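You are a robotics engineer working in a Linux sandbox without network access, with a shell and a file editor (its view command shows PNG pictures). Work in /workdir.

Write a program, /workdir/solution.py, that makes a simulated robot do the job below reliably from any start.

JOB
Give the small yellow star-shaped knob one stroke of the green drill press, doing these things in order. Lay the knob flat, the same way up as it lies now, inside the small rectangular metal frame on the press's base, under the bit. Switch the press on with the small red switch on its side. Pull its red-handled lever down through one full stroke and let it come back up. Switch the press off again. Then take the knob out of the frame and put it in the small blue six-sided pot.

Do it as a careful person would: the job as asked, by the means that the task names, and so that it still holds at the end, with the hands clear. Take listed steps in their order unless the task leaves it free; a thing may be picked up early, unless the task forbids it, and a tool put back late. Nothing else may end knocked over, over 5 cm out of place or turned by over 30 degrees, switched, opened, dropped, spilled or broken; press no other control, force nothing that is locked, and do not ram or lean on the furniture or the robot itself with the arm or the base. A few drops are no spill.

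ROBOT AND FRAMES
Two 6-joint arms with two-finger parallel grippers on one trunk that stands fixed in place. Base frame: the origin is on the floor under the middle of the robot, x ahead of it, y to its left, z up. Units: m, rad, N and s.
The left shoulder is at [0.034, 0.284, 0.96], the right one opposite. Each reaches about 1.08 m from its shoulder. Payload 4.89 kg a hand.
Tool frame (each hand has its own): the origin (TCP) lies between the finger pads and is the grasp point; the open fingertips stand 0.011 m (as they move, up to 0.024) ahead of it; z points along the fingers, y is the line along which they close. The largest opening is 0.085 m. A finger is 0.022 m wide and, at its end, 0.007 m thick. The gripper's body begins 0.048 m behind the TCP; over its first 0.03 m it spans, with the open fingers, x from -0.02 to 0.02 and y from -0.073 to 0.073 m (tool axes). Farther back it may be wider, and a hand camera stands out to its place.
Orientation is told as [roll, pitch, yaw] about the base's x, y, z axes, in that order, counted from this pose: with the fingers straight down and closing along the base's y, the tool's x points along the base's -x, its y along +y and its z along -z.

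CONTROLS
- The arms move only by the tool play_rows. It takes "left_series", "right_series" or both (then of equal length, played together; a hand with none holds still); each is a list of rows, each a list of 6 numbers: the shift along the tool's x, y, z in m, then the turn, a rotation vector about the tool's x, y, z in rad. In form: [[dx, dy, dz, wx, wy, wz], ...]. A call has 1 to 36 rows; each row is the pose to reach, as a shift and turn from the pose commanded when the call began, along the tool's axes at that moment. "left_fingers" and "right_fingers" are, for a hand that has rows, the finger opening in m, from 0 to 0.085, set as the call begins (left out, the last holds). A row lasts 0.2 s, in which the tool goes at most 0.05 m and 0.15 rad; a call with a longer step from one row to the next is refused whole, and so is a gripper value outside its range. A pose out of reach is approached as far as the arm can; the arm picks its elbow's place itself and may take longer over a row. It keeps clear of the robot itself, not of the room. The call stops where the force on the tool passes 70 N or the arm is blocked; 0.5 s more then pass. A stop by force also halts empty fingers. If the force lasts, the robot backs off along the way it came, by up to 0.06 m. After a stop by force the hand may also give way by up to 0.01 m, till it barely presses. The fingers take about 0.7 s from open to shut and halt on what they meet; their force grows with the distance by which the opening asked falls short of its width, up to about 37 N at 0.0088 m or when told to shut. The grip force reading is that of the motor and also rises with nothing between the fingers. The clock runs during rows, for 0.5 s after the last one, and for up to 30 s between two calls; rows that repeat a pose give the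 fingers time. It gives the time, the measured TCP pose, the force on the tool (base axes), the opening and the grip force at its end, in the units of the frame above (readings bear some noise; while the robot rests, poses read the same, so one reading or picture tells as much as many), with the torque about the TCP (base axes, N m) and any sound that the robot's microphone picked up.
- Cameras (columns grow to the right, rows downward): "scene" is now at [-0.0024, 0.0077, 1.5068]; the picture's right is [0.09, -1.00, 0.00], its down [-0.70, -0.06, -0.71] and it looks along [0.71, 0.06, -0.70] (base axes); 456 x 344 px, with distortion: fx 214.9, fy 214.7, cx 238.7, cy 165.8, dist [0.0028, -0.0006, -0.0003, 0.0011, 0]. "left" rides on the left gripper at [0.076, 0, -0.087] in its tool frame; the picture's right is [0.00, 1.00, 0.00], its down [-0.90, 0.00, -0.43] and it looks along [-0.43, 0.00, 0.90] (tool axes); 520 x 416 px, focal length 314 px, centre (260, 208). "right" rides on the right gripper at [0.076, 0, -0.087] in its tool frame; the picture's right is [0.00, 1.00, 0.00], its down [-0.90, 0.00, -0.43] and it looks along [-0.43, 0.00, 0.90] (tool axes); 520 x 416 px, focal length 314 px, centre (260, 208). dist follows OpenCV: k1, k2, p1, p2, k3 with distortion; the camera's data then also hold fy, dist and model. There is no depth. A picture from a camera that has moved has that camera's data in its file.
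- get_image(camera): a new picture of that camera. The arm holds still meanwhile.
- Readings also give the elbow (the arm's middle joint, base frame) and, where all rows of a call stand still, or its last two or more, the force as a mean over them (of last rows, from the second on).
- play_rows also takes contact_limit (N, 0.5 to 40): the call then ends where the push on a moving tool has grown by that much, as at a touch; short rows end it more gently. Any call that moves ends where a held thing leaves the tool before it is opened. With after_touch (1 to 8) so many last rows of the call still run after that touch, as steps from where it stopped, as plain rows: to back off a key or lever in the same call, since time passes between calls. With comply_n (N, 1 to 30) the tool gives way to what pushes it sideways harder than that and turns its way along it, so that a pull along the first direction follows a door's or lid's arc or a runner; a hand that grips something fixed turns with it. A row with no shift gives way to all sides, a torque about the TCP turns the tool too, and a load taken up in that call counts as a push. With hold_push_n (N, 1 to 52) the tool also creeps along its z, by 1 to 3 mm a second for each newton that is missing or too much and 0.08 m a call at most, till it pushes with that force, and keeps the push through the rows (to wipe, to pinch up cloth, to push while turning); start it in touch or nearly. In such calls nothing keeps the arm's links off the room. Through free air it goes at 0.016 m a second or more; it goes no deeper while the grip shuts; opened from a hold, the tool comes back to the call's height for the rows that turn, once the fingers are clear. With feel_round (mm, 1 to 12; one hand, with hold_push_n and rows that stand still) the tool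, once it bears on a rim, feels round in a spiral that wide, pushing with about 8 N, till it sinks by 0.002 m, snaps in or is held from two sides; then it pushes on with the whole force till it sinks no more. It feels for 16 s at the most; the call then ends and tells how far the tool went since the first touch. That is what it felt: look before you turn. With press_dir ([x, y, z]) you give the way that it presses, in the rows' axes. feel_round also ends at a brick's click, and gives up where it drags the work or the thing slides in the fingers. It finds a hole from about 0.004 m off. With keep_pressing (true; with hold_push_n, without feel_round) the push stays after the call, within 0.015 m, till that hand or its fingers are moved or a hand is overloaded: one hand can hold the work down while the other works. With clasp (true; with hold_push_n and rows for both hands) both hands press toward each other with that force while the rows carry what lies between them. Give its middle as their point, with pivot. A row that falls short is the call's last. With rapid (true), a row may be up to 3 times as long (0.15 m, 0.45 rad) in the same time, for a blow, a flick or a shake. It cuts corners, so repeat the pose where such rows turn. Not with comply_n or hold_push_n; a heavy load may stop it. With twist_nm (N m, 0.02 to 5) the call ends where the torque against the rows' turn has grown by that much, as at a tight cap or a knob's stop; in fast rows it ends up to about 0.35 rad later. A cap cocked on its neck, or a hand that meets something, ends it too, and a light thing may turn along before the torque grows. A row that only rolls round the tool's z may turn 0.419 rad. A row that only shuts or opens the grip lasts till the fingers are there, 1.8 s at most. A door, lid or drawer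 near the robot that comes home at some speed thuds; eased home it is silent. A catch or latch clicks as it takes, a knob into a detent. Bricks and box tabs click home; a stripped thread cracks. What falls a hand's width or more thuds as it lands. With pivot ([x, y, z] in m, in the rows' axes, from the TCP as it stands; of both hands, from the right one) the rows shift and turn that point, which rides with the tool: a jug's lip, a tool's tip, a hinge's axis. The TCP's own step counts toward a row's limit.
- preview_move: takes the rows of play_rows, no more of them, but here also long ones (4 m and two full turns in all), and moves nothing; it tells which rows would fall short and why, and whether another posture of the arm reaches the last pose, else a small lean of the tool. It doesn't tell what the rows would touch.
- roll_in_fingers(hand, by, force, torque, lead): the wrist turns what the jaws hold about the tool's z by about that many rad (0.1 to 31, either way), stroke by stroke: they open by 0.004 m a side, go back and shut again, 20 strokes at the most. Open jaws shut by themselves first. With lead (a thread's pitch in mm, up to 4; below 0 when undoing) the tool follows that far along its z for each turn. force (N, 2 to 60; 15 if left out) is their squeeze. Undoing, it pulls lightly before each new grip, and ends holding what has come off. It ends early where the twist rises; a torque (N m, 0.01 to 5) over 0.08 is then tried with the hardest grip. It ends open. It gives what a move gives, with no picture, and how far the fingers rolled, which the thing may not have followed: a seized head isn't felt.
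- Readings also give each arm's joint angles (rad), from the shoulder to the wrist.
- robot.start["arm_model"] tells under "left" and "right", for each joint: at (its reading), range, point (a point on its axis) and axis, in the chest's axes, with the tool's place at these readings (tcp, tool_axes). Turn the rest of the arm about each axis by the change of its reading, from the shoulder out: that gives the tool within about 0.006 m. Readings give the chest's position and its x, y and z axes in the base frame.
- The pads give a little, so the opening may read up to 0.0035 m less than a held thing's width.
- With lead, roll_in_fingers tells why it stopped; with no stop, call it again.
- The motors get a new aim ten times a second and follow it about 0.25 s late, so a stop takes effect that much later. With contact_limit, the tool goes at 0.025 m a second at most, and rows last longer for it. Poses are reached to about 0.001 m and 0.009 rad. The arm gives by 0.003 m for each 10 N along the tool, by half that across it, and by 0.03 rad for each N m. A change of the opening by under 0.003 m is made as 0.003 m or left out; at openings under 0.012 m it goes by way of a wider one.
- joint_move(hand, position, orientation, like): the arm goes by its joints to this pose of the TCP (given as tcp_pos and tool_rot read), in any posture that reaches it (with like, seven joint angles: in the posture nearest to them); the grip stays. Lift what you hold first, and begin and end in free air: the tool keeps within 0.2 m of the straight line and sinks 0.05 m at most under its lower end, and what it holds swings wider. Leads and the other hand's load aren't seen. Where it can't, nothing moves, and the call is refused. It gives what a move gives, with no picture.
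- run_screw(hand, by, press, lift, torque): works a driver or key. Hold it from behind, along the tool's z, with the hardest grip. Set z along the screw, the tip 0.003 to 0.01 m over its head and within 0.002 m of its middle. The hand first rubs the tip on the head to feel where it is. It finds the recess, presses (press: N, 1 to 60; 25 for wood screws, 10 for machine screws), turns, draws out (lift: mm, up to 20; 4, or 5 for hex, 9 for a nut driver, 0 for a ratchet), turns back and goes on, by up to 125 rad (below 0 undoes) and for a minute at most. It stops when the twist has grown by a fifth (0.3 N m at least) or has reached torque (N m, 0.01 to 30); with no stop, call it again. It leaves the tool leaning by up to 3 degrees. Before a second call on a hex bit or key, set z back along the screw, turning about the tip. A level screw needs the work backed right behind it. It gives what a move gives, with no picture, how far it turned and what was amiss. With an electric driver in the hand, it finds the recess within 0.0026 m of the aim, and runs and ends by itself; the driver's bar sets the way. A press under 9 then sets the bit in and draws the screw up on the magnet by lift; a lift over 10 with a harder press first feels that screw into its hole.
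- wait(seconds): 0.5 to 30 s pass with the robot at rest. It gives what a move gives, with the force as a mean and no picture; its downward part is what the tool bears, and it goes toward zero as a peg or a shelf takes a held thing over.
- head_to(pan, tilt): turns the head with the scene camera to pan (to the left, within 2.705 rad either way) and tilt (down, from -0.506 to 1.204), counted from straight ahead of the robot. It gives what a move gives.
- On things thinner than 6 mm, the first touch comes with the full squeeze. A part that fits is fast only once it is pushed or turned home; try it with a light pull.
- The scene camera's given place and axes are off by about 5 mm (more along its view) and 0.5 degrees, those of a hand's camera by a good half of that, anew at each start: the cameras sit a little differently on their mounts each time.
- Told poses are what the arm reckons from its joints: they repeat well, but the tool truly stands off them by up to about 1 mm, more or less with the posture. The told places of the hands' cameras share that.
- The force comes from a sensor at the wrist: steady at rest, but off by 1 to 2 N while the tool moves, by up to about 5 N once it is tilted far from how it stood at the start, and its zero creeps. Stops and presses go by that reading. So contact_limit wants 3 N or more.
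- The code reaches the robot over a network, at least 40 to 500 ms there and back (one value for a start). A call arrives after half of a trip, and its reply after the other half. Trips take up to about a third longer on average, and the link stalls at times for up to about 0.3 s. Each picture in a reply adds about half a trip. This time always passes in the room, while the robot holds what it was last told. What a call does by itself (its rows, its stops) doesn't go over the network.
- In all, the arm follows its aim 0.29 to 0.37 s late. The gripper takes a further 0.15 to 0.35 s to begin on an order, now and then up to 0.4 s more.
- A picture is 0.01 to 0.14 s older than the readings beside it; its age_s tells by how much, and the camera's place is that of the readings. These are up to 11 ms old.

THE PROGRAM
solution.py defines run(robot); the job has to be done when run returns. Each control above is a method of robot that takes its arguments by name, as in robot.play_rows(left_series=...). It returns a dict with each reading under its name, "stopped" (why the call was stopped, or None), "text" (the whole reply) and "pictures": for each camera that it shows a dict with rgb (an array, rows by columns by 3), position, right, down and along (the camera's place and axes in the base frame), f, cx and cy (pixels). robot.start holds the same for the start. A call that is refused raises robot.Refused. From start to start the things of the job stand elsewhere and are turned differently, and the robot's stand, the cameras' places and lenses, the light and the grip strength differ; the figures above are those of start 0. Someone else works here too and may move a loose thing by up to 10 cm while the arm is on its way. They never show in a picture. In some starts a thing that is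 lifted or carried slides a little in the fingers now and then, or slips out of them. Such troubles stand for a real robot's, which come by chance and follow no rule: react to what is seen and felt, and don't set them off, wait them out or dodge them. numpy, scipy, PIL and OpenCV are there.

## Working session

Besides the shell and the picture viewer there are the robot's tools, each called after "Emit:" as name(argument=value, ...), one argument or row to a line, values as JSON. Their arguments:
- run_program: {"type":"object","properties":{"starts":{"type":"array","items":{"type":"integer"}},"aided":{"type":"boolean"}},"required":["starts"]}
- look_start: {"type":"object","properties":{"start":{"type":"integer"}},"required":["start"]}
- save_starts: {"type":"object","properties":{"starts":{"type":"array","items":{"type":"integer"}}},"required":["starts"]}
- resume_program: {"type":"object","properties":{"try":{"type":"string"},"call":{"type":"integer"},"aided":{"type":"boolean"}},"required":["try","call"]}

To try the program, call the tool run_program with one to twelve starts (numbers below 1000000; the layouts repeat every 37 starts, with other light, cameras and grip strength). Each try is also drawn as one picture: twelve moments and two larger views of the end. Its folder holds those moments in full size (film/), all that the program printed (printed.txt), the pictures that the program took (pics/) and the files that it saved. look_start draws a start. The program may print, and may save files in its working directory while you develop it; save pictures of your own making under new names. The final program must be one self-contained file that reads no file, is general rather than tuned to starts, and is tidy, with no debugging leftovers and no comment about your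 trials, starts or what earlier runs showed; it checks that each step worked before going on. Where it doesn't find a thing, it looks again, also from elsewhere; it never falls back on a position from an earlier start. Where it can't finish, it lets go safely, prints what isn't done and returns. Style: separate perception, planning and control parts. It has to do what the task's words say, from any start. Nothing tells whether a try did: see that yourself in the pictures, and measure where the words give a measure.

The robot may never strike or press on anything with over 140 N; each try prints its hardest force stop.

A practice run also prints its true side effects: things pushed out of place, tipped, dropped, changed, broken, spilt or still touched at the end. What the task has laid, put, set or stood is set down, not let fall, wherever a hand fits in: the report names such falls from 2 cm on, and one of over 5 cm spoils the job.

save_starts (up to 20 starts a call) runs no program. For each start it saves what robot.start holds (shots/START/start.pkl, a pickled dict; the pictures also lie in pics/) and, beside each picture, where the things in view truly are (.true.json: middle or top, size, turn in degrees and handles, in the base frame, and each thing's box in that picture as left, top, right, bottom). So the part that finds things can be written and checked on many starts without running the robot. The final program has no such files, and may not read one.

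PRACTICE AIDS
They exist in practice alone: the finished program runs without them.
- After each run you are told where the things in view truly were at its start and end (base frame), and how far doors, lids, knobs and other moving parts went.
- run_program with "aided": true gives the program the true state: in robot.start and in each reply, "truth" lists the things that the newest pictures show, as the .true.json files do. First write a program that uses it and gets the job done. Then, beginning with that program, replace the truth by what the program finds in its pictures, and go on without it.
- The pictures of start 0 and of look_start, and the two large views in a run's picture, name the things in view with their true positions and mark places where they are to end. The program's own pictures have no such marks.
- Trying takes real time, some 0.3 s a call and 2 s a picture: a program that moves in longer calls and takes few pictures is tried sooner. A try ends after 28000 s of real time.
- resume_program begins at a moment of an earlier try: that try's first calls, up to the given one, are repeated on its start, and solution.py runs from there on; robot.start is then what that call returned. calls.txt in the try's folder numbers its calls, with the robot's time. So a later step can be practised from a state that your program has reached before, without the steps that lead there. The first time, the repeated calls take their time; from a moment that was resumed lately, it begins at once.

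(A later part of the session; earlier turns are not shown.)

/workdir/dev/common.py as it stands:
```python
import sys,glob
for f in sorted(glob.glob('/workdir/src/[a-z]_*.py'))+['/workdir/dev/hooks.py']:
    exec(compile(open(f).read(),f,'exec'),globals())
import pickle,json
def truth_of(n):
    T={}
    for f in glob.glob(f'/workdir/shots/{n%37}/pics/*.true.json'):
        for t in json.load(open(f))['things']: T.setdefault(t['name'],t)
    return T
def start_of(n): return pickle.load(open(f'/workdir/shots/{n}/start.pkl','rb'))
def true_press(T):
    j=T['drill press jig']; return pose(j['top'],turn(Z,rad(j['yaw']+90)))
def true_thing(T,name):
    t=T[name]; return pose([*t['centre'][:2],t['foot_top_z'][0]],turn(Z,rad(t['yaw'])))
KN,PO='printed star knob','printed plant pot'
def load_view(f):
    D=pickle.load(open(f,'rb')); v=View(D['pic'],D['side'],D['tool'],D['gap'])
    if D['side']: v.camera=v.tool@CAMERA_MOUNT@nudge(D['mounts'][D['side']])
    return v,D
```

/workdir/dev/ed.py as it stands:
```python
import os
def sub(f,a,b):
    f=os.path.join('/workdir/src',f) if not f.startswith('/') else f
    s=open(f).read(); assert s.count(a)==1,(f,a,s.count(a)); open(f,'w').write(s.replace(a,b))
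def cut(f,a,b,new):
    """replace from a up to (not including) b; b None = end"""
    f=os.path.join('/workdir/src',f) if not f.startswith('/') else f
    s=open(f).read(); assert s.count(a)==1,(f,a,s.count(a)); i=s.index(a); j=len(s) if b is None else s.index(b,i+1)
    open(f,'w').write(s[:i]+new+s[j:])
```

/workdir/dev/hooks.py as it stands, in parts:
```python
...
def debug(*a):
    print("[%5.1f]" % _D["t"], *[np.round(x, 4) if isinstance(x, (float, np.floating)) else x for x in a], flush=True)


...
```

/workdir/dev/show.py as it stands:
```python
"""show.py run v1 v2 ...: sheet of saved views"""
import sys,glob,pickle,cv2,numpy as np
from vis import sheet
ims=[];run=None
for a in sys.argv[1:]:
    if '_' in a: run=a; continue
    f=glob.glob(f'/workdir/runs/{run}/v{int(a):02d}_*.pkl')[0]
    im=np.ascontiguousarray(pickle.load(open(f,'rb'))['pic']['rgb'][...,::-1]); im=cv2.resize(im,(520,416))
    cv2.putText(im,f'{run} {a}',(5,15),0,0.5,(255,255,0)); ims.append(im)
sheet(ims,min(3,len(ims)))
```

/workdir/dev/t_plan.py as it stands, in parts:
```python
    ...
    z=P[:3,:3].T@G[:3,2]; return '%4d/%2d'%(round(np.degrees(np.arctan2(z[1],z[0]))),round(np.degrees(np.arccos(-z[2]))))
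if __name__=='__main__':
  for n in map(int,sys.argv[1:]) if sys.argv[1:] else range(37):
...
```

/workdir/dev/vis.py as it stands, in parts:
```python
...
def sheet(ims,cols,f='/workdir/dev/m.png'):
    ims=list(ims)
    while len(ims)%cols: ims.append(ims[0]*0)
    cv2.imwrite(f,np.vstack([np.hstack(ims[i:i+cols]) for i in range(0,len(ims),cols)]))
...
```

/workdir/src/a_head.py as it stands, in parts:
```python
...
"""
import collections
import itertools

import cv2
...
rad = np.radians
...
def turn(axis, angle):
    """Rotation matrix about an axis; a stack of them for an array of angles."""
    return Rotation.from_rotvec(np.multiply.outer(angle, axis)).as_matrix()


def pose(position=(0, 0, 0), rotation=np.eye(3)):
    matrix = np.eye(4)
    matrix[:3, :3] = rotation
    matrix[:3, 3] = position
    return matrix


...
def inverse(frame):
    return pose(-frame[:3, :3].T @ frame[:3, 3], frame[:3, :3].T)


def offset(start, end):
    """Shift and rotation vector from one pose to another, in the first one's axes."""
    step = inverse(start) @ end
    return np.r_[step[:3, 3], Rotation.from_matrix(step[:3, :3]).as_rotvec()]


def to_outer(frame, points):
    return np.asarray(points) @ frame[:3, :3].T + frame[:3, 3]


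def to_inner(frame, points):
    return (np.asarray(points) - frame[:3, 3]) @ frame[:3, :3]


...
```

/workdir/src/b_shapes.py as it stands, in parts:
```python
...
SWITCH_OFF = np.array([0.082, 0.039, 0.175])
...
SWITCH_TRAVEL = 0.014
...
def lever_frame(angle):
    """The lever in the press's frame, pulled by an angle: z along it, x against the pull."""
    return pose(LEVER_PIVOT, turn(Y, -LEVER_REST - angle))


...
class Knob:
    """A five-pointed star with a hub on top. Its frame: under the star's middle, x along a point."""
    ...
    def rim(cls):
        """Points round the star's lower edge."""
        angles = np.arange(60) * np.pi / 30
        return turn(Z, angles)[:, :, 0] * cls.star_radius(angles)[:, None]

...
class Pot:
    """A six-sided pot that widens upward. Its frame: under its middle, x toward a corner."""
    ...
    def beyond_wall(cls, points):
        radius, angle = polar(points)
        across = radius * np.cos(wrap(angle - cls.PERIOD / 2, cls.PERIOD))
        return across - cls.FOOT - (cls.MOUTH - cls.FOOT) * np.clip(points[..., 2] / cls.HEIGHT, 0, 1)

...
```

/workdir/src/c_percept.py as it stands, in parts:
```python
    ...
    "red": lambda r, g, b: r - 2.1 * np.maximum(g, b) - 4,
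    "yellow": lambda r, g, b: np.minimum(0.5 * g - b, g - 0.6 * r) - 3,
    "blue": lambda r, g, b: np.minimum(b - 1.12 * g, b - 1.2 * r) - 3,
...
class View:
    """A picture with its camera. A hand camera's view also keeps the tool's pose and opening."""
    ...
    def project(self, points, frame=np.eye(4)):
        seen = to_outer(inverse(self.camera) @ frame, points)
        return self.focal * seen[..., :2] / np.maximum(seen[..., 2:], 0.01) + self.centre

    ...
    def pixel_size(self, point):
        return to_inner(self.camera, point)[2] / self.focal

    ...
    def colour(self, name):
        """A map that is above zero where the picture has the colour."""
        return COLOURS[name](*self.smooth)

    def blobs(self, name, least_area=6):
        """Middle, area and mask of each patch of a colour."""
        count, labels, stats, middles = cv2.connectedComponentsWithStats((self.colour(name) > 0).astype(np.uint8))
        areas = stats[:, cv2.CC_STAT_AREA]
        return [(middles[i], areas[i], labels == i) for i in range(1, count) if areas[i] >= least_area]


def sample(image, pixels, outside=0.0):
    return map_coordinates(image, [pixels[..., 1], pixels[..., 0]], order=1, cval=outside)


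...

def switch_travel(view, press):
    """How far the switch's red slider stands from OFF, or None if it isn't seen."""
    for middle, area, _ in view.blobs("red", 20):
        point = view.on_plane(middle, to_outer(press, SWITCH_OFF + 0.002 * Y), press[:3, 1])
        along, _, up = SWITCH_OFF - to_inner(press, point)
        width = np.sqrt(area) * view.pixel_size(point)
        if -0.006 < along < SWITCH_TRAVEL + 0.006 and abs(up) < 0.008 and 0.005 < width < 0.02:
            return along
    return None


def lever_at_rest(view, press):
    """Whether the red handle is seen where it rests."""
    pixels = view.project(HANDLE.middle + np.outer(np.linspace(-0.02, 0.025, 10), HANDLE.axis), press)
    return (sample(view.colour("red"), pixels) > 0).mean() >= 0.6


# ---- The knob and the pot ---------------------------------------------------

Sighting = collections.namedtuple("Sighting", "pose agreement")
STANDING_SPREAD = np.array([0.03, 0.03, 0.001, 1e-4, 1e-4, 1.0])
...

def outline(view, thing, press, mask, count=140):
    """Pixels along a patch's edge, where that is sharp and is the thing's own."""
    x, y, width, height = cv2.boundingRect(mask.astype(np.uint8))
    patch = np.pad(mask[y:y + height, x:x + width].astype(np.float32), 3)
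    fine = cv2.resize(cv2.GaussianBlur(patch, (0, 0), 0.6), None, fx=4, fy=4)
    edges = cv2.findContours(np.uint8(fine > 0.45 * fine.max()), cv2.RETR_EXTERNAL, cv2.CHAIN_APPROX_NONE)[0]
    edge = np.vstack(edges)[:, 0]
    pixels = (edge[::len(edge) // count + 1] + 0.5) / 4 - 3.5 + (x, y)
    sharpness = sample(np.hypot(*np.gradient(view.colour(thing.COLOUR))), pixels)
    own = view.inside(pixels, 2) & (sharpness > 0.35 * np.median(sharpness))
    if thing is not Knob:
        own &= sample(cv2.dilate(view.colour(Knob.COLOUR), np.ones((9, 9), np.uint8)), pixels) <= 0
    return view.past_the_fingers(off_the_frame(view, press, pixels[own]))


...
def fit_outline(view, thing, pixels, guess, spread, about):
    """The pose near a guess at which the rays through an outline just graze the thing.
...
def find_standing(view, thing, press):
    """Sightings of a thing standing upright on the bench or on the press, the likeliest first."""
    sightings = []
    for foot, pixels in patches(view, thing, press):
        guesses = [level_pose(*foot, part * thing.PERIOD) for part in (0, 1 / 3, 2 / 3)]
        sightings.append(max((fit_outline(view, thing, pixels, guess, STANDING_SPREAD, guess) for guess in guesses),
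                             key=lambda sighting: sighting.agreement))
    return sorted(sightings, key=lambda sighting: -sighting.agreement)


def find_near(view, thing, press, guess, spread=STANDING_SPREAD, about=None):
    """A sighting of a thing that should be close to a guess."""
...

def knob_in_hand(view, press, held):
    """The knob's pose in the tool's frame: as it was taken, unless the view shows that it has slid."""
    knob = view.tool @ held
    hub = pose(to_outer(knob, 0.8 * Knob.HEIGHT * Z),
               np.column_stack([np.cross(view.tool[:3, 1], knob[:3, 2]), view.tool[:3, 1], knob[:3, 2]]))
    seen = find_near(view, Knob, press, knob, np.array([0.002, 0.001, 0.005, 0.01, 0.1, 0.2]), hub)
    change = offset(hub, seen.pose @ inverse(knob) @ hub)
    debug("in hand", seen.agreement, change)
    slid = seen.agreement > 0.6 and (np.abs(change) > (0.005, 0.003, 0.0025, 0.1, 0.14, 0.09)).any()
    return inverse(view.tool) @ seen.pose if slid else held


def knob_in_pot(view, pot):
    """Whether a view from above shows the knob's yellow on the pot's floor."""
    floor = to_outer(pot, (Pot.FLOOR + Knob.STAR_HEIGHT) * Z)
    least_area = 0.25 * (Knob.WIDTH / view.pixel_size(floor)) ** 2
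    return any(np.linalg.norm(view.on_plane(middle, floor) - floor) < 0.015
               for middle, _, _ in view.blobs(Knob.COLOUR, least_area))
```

```bash
cd /workdir/dev && python - <<'EOF'
from ed import *
sub('c_percept.py','np.minimum(0.5 * g - b, g - 0.6 * r) - 3','np.minimum(0.48 * g - b, g - 0.52 * r) - 2')
EOF
cat > t_hand.py <<'EOF'
from common import *
import vis
def draw(v,K,col=(255,0,255)):
    im=np.ascontiguousarray((255*(v.rgb/255)**0.6).astype(np.uint8)[...,::-1]); k=4
    c=v.project(to_outer(K,0.01*Z)); x0,y0=int(c[0]-70),int(c[1]-60)
    im=cv2.resize(im[y0:y0+120,x0:x0+140],None,fx=k,fy=k,interpolation=cv2.INTER_CUBIC)
    def pl(P,col): cv2.polylines(im,[np.int32(16*((v.project(P,K)+0.5-(x0,y0))*k-0.5))],True,col,1,cv2.LINE_AA,4)
    pl(Knob.rim(),col); pl(Knob.rim()+Knob.STAR_HEIGHT*Z,col); a=np.arange(24)*np.pi/12; pl(np.c_[0.008*np.cos(a),0.008*np.sin(a),0*a+0.024],col)
    for _,_,m in v.blobs('yellow',200):
        for p in outline(v,Knob,D['press'],m): cv2.circle(im,tuple(np.int32((p+0.5-(x0,y0))*k)),1,(0,255,0))
    return im
ims=[]
for f in sys.argv[1:]:
    v,D=load_view(glob.glob('/workdir/runs/%s_*.pkl'%f)[0]); held=D['held']; knob=v.tool@held
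    print(f,'rel tilt',np.degrees(np.arccos(-held[2,2])),'tool tilt',np.degrees(np.arccos(-v.tool[2,2])),D['truth'].get(KN))
    h=knob_in_hand(v,D['press'],held); K=v.tool@h
    print('  fit rel tilt',np.degrees(np.arctan2(h[0,2],-h[2,2])),'tilt',np.degrees(np.arccos(K[2,2])),'centre',to_outer(K,0.012*Z))
    ims+=[draw(v,knob),draw(v,K)]
vis.sheet(ims,2)
EOF
python t_hand.py 010_start0/v22 010_start0/v08; tail -32 ../runs/010_start0/calls.txt | cut -c1-200
```

```text
010_start0/v22 rel tilt 38.38850452613146 tool tilt 28.0751467976769 {'name': 'printed star knob', 'centre': [0.585, 0.274, 0.825], 'size': [0.04, 0.038, 0.024], 'yaw': 17.0, 'tilt': 31, 'foot_top_z': [0.801, 0.85]}
[  0.0] in hand 0.4666 [ 0.0036 -0.0002  0.0039 -0.0001 -0.0601  0.0187]
  fit rel tilt -38.38830459657156 tilt 10.31335779226289 centre [0.5808 0.2781 0.8234]
010_start0/v08 rel tilt 42.22698701303976 tool tilt 42.11319022089113 {'name': 'printed star knob', 'centre': [0.573, 0.038, 0.797], 'size': [0.04, 0.038, 0.024], 'yaw': 102.0, 'tilt': 0, 'foot_top_z': [0.785, 0.809]}
[  0.0] in hand 0.7988 [-0.0004 -0.0001 -0.0001 -0.0025  0.0052 -0.0041]
  fit rel tilt -42.2269870130398 tilt 0.2412746815287529 centre [0.5745 0.0389 0.7973]
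55 148.5 s play_rows
56 156.4 s play_rows
57 156.7 s get_image
58 160.4 s play_rows
59 162.9 s play_rows
60 165.8 s play_rows
61 167.3 s play_rows
62 169.7 s play_rows
63 170.0 s get_image
64 179.8 s play_rows
65 189.4 s play_rows
66 190.7 s play_rows
67 191.1 s get_image
68 191.8 s get_image
69 196.6 s play_rows
70 196.9 s get_image
71 200.9 s play_rows
72 201.2 s get_image
73 205.0 s play_rows
74 207.4 s play_rows
75 209.8 s play_rows
76 215.3 s play_rows
77 215.7 s get_image
78 216.2 s get_image
79 221.9 s play_rows
80 222.2 s get_image
81 223.9 s play_rows
82 226.2 s play_rows
83 228.3 s play_rows
84 232.9 s play_rows
85 233.2 s get_image
86 234.0 s get_image
```

View /workdir/dev/m.png

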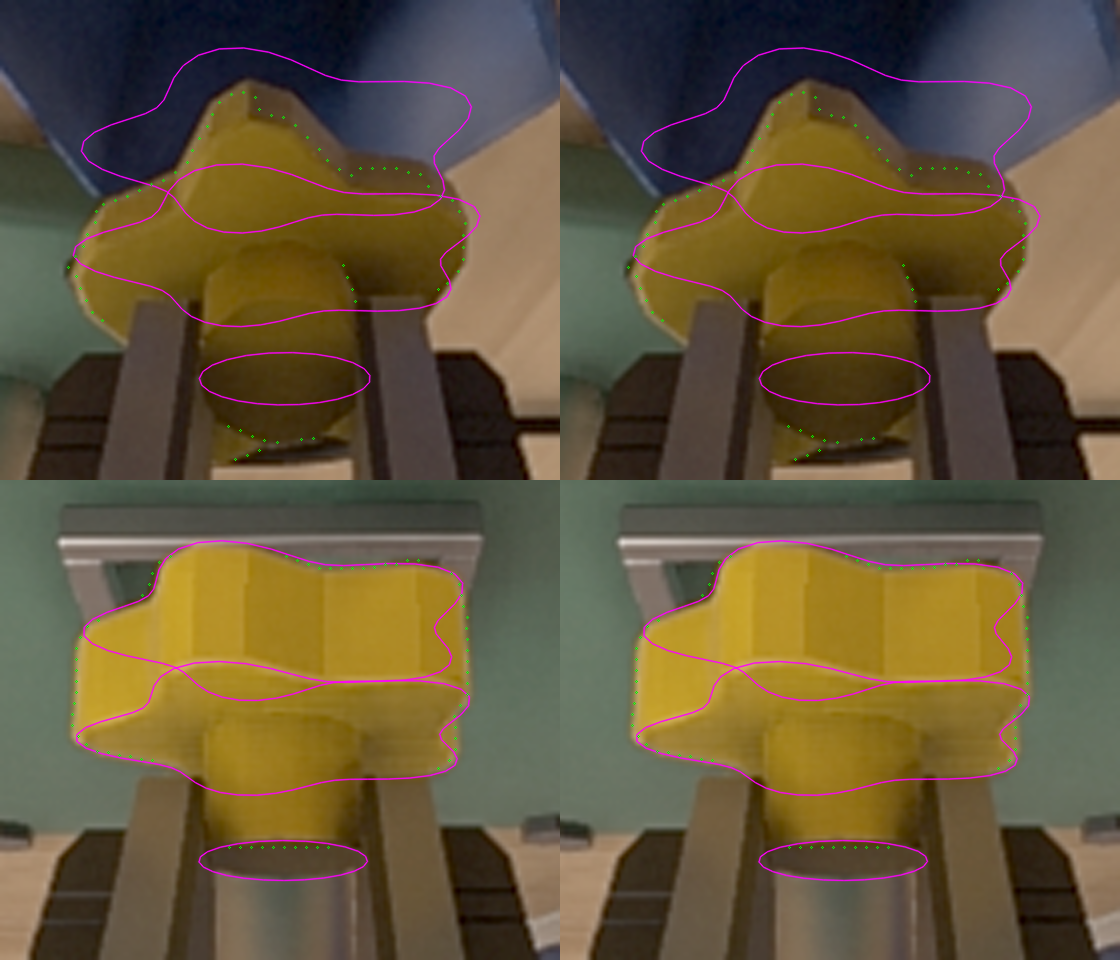

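```bash
cd /workdir/dev && python - <<'EOF'
from common import *
for n in range(37):
    T=truth_of(n);P=true_press(T)
    s=start_of(n); v=View(s['pictures']['scene'])
    K=true_thing(T,KN);O=true_thing(T,PO)
    out=[]
    for x in find_standing(v,Knob,P):
        out.append('%s %.2f'%(np.int32(1000*to_inner(P,x.pose[:3,3])[:2]),x.agreement))
    o2=['%s %.2f'%(np.int32(1000*to_inner(P,x.pose[:3,3])[:2]),x.agreement) for x in find_standing(v,Pot,P)]
    print(n,np.int32(1000*to_inner(P,K[:3,3])[:2]),out,'| pot',np.int32(1000*to_inner(P,O[:3,3])[:2]),o2)
EOF
python show.py 010_start0 10 12 13 14 15 010_start35 14
```

```text
0 [   6 -191] ['[  -3 -172] 0.96'] | pot [120 166] ['[111 183] 0.97']
1 [  49 -138] ['[  45 -139] 0.97'] | pot [-79 110] ['[-83 104] 0.95']
2 [ -12 -176] ['[ -23 -168] 0.96'] | pot [ 53 178] ['[ 43 183] 0.97']
3 [ -43 -108] ['[ -44 -120] 0.97'] | pot [-123   86] ['[-123   74] 0.96']
4 [ 132 -178] ['[ 126 -182] 0.94'] | pot [ 89 113] ['[ 86 108] 0.93']
5 [  98 -207] ['[ 108 -209] 0.97'] | pot [-63 172] ['[-53 171] 0.98']
6 [-149 -280] ['[-161 -280] 0.96'] | pot [-123  -31] ['[-132  -31] 0.95']
7 [-123 -166] ['[-116 -163] 0.95'] | pot [115 178] ['[124 178] 0.98']
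8 [  54 -148] ['[  55 -150] 0.94'] | pot [-106   15] ['[-102   10] 0.94']
9 [-100   36] ['[-103   34] 0.95'] | pot [-129  188] ['[-131  186] 0.98']
10 [-138 -182] ['[-151 -174] 0.96'] | pot [-115   68] ['[-125   72] 0.90']
11 [-123  -14] ['[-124  -16] 0.96'] | pot [153 187] ['[152 186] 0.98']
12 [-110 -156] ['[-112 -156] 0.97'] | pot [ 65 111] ['[ 62 112] 0.95']
13 [  28 -215] ['[  15 -206] 0.96'] | pot [ 89 103] ['[ 74 106] 0.96']
14 [ -96 -246] ['[ -91 -251] 0.98'] | pot [-122  -14] ['[-115  -22] 0.95']
15 [ -84 -108] ['[ -85 -102] 0.97'] | pot [-130  134] ['[-131  138] 0.97']
16 [ 142 -160] ['[ 154 -154] 0.93'] | pot [-46 104] ['[-37 110] 0.90']
17 [ 136 -114] ['[ 126 -110] 0.96'] | pot [-56 176] ['[-64 175] 0.96']
18 [ 108 -107] ['[ 119 -115] 0.96'] | pot [ 70 116] ['[ 80 108] 0.91']
19 [  23 -277] ['[  25 -289] 0.90'] | pot [-119   -7] ['[-114  -12] 0.92']
20 [ 119 -147] ['[ 115 -152] 0.97'] | pot [-112  156] ['[-112  150] 0.94']
21 [ 136 -218] ['[ 151 -222] 0.96'] | pot [-20 188] ['[ -7 190] 0.95']
22 [  15 -124] ['[  28 -131] 0.97'] | pot [-32 168] ['[-22 161] 0.97']
23 [-152 -210] ['[-155 -222] 0.96', '[-217 -237] 0.16'] | pot [ -7 204] ['[ -6 191] 0.98']
24 [  96 -239] ['[  97 -237] 0.92'] | pot [134 168] ['[134 170] 0.96']
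25 [  83 -243] ['[  84 -233] 0.93'] | pot [-119   30] ['[-112   35] 0.94']
26 [-94 -25] ['[-101   -8] 0.91'] | pot [-126   92] ['[-131  106] 0.95']
27 [ 127 -218] ['[ 124 -216] 0.95'] | pot [-136  -49] ['[-135  -48] 0.98']
28 [-93  92] ['[-86  91] 0.96'] | pot [-68 199] ['[-63 202] 0.96']
29 [ 127 -260] ['[ 110 -252] 0.98'] | pot [ 16 130] ['[  1 134] 0.95']
30 [  -4 -130] ['[ -21 -122] 0.97'] | pot [-11 190] ['[-27 196] 0.98']
31 [  38 -272] ['[  40 -281] 0.98'] | pot [ 69 188] ['[ 69 188] 0.96']
32 [-155 -292] ['[-151 -281] 0.97'] | pot [-13 111] ['[ -8 116] 0.96']
33 [ -12 -209] ['[  -7 -217] 0.98'] | pot [ 71 185] ['[ 76 179] 0.98']
34 [ 117 -245] ['[ 109 -231] 0.96'] | pot [-11 155] ['[-19 163] 0.97', '[-135 -368] 0.57']
35 [  69 -133] ['[  58 -127] 0.96'] | pot [-17 135] ['[-25 135] 0.97']
36 [   6 -208] ['[  -6 -201] 0.96'] | pot [-130  173] ['[-137  175] 0.94']
```

View /workdir/dev/m.png

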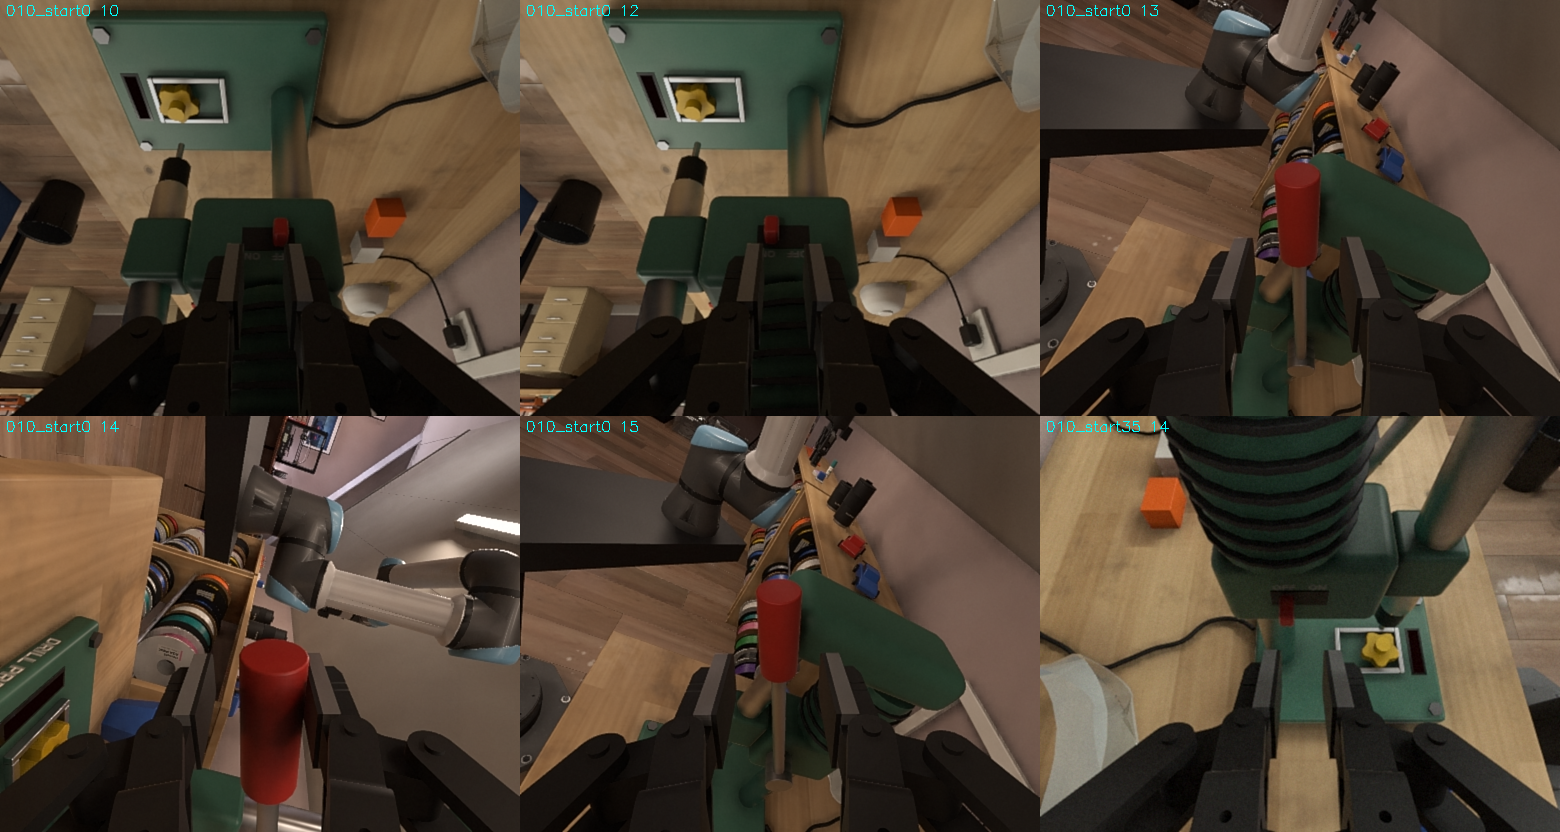

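```bash
cd /workdir/dev && python - <<'EOF'
from ed import *
sub('a_head.py','import collections\n','import collections\nimport contextlib\n')
cut('c_percept.py','def switch_travel','# ---- The knob and the pot','''def switch_travel(view, press):
    """How far the switch's red slider stands from OFF, or None if it isn't seen."""
    travels = np.linspace(-0.01, SWITCH_TRAVEL + 0.01, 171)
    track = view.project(SWITCH_OFF - np.outer(travels, X), press)
    pixel = view.pixel_size(to_outer(press, SWITCH_OFF))
    for middle, area, _ in view.blobs("red", 20):
        misses = np.linalg.norm(track - middle, axis=1) * pixel
        if misses.min() < 0.012 and 0.004 < np.sqrt(area) * pixel < 0.02:
            return travels[misses.argmin()]
    return None


def handle_seen(view, press, angle):
    """Whether the red handle is seen where it stands with the lever pulled by an angle."""
    pixels = view.project(np.outer(np.linspace(0.16, 0.205, 10), Z), press @ lever_frame(angle))
    return (sample(view.colour("red"), pixels) > 0).mean() >= 0.5


''')
sub('c_percept.py','np.ones((9, 9), np.uint8)), pixels) <= 0','np.ones((15, 15), np.uint8)), pixels) <= 0')
cut('c_percept.py','def knob_in_hand',None,'''def knob_in_hand(view, press, held):
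    """The knob's pose in the tool's frame: as it was taken, unless the view shows that it has slid."""
    knob = view.tool @ held
    hub = pose(to_outer(knob, 0.8 * Knob.HEIGHT * Z),
               np.column_stack([np.cross(view.tool[:3, 1], knob[:3, 2]), view.tool[:3, 1], knob[:3, 2]]))
    spread = np.array([0.002, 0.001, 0.004, 0.01, 0.12, 0.2])
    seen = find_near(view, Knob, press, knob, spread, hub)
    if seen.agreement < 0.7:
        for pitch, spin in itertools.product(rad([-40, -20, 0, 20, 40]), rad([-24, 0, 24])):
            moved = hub @ pose(rotation=turn(Y, pitch) @ turn(Z, spin))
            seen = max(seen, find_near(view, Knob, press, moved @ inverse(hub) @ knob, spread, moved), key=agreement)
    change = offset(hub, seen.pose @ inverse(knob) @ hub)
    debug("in hand", seen.agreement, change)
    slid = seen.agreement > 0.45 and (np.abs(change) > (0.005, 0.003, 0.0025, 0.1, 0.14, 0.15)).any()
    return inverse(view.tool) @ seen.pose if slid else held


def knob_in_pot(view, pot):
    """Whether a view from above shows the knob's warm colour in the shade on the pot's floor."""
    level = Pot.FLOOR + Knob.STAR_HEIGHT
    points = np.vstack([part * Knob.rim()[::4] for part in (0.15, 0.4, 0.7)]) + level * Z
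    camera = to_inner(pot, view.camera[:3, 3])
    at_mouth = points + (camera - points) * (Pot.HEIGHT - level) / (camera[2] - level)
    pixels = view.project(points[Pot.beyond_wall(at_mouth) < -2 * Pot.WALL], pot)
    red, _, blue = (sample(channel, pixels) for channel in view.smooth)
    debug("warm", len(pixels), np.sum(red > 1.3 * blue + 1), red.sum() / (len(red) + 0.1), blue.sum() / (len(red) + 0.1))
    return np.sum(red > 1.3 * blue + 1) > max(3, 0.4 * len(pixels))
''')
sub('c_percept.py','''def outline(view, thing''','''def agreement(sighting):
    return sighting.agreement


def outline(view, thing''')
sub('c_percept.py','''        sightings.append(max((fit_outline(view, thing, pixels, guess, STANDING_SPREAD, guess) for guess in guesses),
                             key=lambda sighting: sighting.agreement))
    return sorted(sightings, key=lambda sighting: -sighting.agreement)''','''        fits = [fit_outline(view, thing, pixels, guess, STANDING_SPREAD, guess) for guess in guesses]
        sightings.append(max(fits, key=agreement))
    return sorted(sightings, key=agreement, reverse=True)''')
EOF
python t_hand.py 010_start0/v22 010_start0/v08 010_start35/v08; python - <<'EOF'
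from common import *
import time
for f in ['010_start0/v18','010_start0/v23','010_start0/v25']:
    v,D=load_view(glob.glob('/workdir/runs/%s_*.pkl'%f)[0]); s=find_standing(v,Pot,D['press']); print(f,[x.agreement for x in s],knob_in_pot(v,s[0].pose))
for f in ['010_start0/v10','010_start0/v12','010_start35/v14','010_start35/v15']:
    v,D=load_view(glob.glob('/workdir/runs/%s_*.pkl'%f)[0]); print(f,switch_travel(v,D['press']))
for f,a in [('010_start0/v13',0),('010_start0/v14',77.5),('010_start0/v14',65),('010_start0/v15',0),('010_start0/v15',10)]:
    v,D=load_view(glob.glob('/workdir/runs/%s_*.pkl'%f)[0]); print(f,a,handle_seen(v,D['press'],rad(a)))
EOF
```

```text
010_start0/v22 rel tilt 38.38850452613146 tool tilt 28.0751467976769 {'name': 'printed star knob', 'centre': [0.585, 0.274, 0.825], 'size': [0.04, 0.038, 0.024], 'yaw': 17.0, 'tilt': 31, 'foot_top_z': [0.801, 0.85]}
[  0.0] in hand 0.6576 [-0.0002 -0.0011  0.0021  0.0594 -0.738  -0.1976]
  fit rel tilt 3.948824446549843 tilt 32.03702928114392 centre [0.5848 0.2744 0.8265]
010_start0/v08 rel tilt 42.22698701303976 tool tilt 42.11319022089113 {'name': 'printed star knob', 'centre': [0.573, 0.038, 0.797], 'size': [0.04, 0.038, 0.024], 'yaw': 102.0, 'tilt': 0, 'foot_top_z': [0.785, 0.809]}
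[  0.0] in hand 0.7988 [-0.0004 -0.0002 -0.0001 -0.0025  0.0053 -0.0041]
  fit rel tilt -42.2269870130398 tilt 0.2412746815287529 centre [0.5745 0.0389 0.7973]
010_start35/v08 rel tilt 50.01922708941035 tool tilt 49.90472043504243 {'name': 'printed star knob', 'centre': [0.583, -0.031, 0.796], 'size': [0.04, 0.038, 0.024], 'yaw': 15.0, 'tilt': 0, 'foot_top_z': [0.784, 0.808]}
[  0.0] in hand 0.8327 [ 0.0004 -0.0001 -0.0009 -0.0014  0.0336 -0.0148]
  fit rel tilt -50.01922708941037 tilt 0.13626426179016038 centre [ 0.5833 -0.0312  0.7968]
[  0.0] warm 45 0 3.7234 8.1572
010_start0/v18 [np.float64(0.8197211338391187)] False
[  0.0] warm 11 0 0.709 5.3671
010_start0/v23 [np.float64(0.5281310218617159)] False
[  0.0] warm 45 45 25.8004 5.2431
010_start0/v25 [np.float64(0.8432412950491442)] True
010_start0/v10 -0.0008000000000000004
010_start0/v12 0.0128
010_start35/v14 0.0011999999999999997
010_start35/v15 0.0011999999999999997
010_start0/v13 0 True
010_start0/v14 77.5 True
010_start0/v14 65 False
010_start0/v15 0 True
010_start0/v15 10 False
```

View /workdir/dev/m.png

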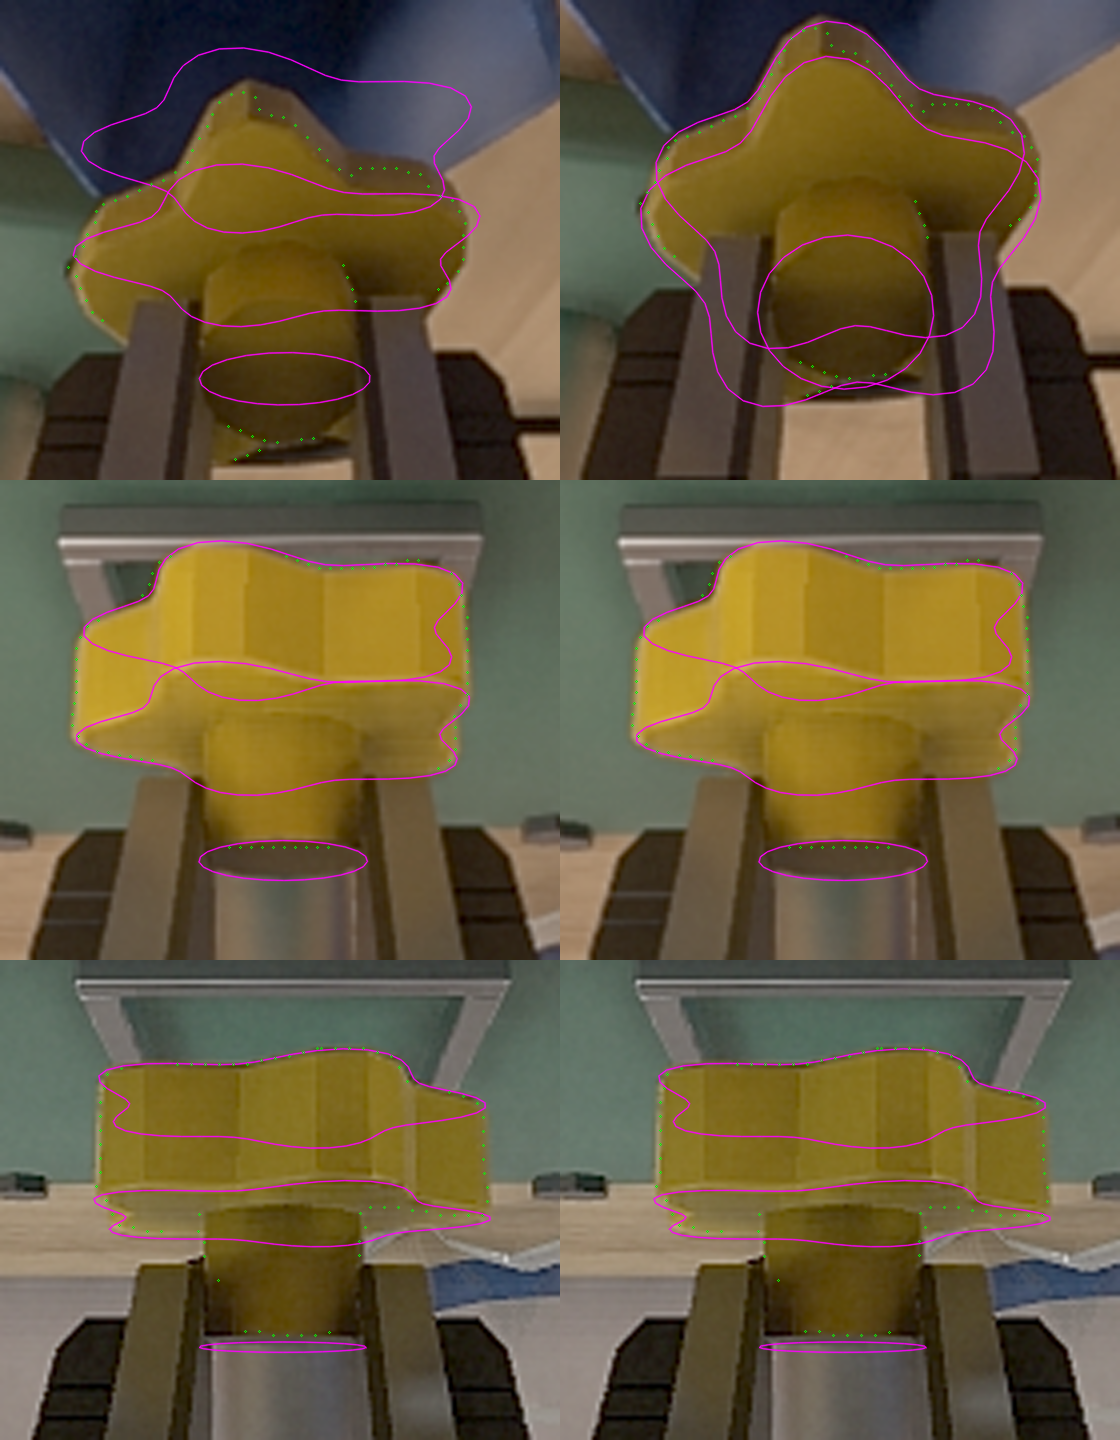

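```bash
cd /workdir/dev && cat > t_out.py <<'EOF'
"""t_out.py Thing run/vNN ...: outline and fit"""
from common import *
import vis
def wire(thing):
    if thing is Knob:
        a=np.arange(24)*np.pi/12; return [Knob.rim(),Knob.rim()+Knob.STAR_HEIGHT*Z,np.c_[0.008*np.cos(a),0.008*np.sin(a),0*a+0.024]]
    a=np.arange(6)*np.pi/3; return [np.c_[r/0.866*np.cos(a),r/0.866*np.sin(a),0*a+z] for r,z in((Pot.FOOT,0),(Pot.MOUTH,Pot.HEIGHT))]
def draw(v,thing,K,P,text=''):
    im=np.ascontiguousarray((255*(v.rgb/255)**0.6).astype(np.uint8)[...,::-1])
    m=to_outer(K,thing.HEIGHT/2*Z); c=v.project(m); h=int(1.0*thing.WIDTH/v.pixel_size(m)); k=190/h; x0,y0=c[0]-h,c[1]-h
    im=cv2.warpAffine(im,np.array([[k,0,-k*x0],[0,k,-k*y0]]),(380,380),flags=cv2.INTER_CUBIC)
    for w in wire(thing): cv2.polylines(im,[np.int32(16*((v.project(w,K)-(x0,y0))*k))],True,(255,0,255),1,cv2.LINE_AA,4)
    for _,_,m in v.blobs(thing.COLOUR,30):
        for p in outline(v,thing,P,m): cv2.circle(im,tuple(np.int32((p-(x0,y0))*k)),1,(0,255,0))
    cv2.putText(im,text,(5,15),0,0.5,(255,255,0))
    return im
if __name__=='__main__':
    thing=globals()[sys.argv[1]]; ims=[]
    for f in sys.argv[2:]:
        v,D=load_view(glob.glob('/workdir/runs/%s_*.pkl'%f)[0]); s=find_standing(v,thing,D['press'])
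        print(f,[round(x.agreement,2) for x in s])
        K=s[0].pose if s else D['places'][thing.NAME]
        ims.append(draw(v,thing,K,D['press'],f+(' %.2f'%s[0].agreement if s else ' none')))
    vis.sheet(ims,min(4,len(ims)))
EOF
python t_out.py Pot 010_start0/v18 010_start0/v23 010_start0/v25 010_start0/v08
```

```text
010_start0/v18 [np.float64(0.82)]
010_start0/v23 [np.float64(0.53)]
010_start0/v25 [np.float64(0.84)]
010_start0/v08 [np.float64(0.95)]
```

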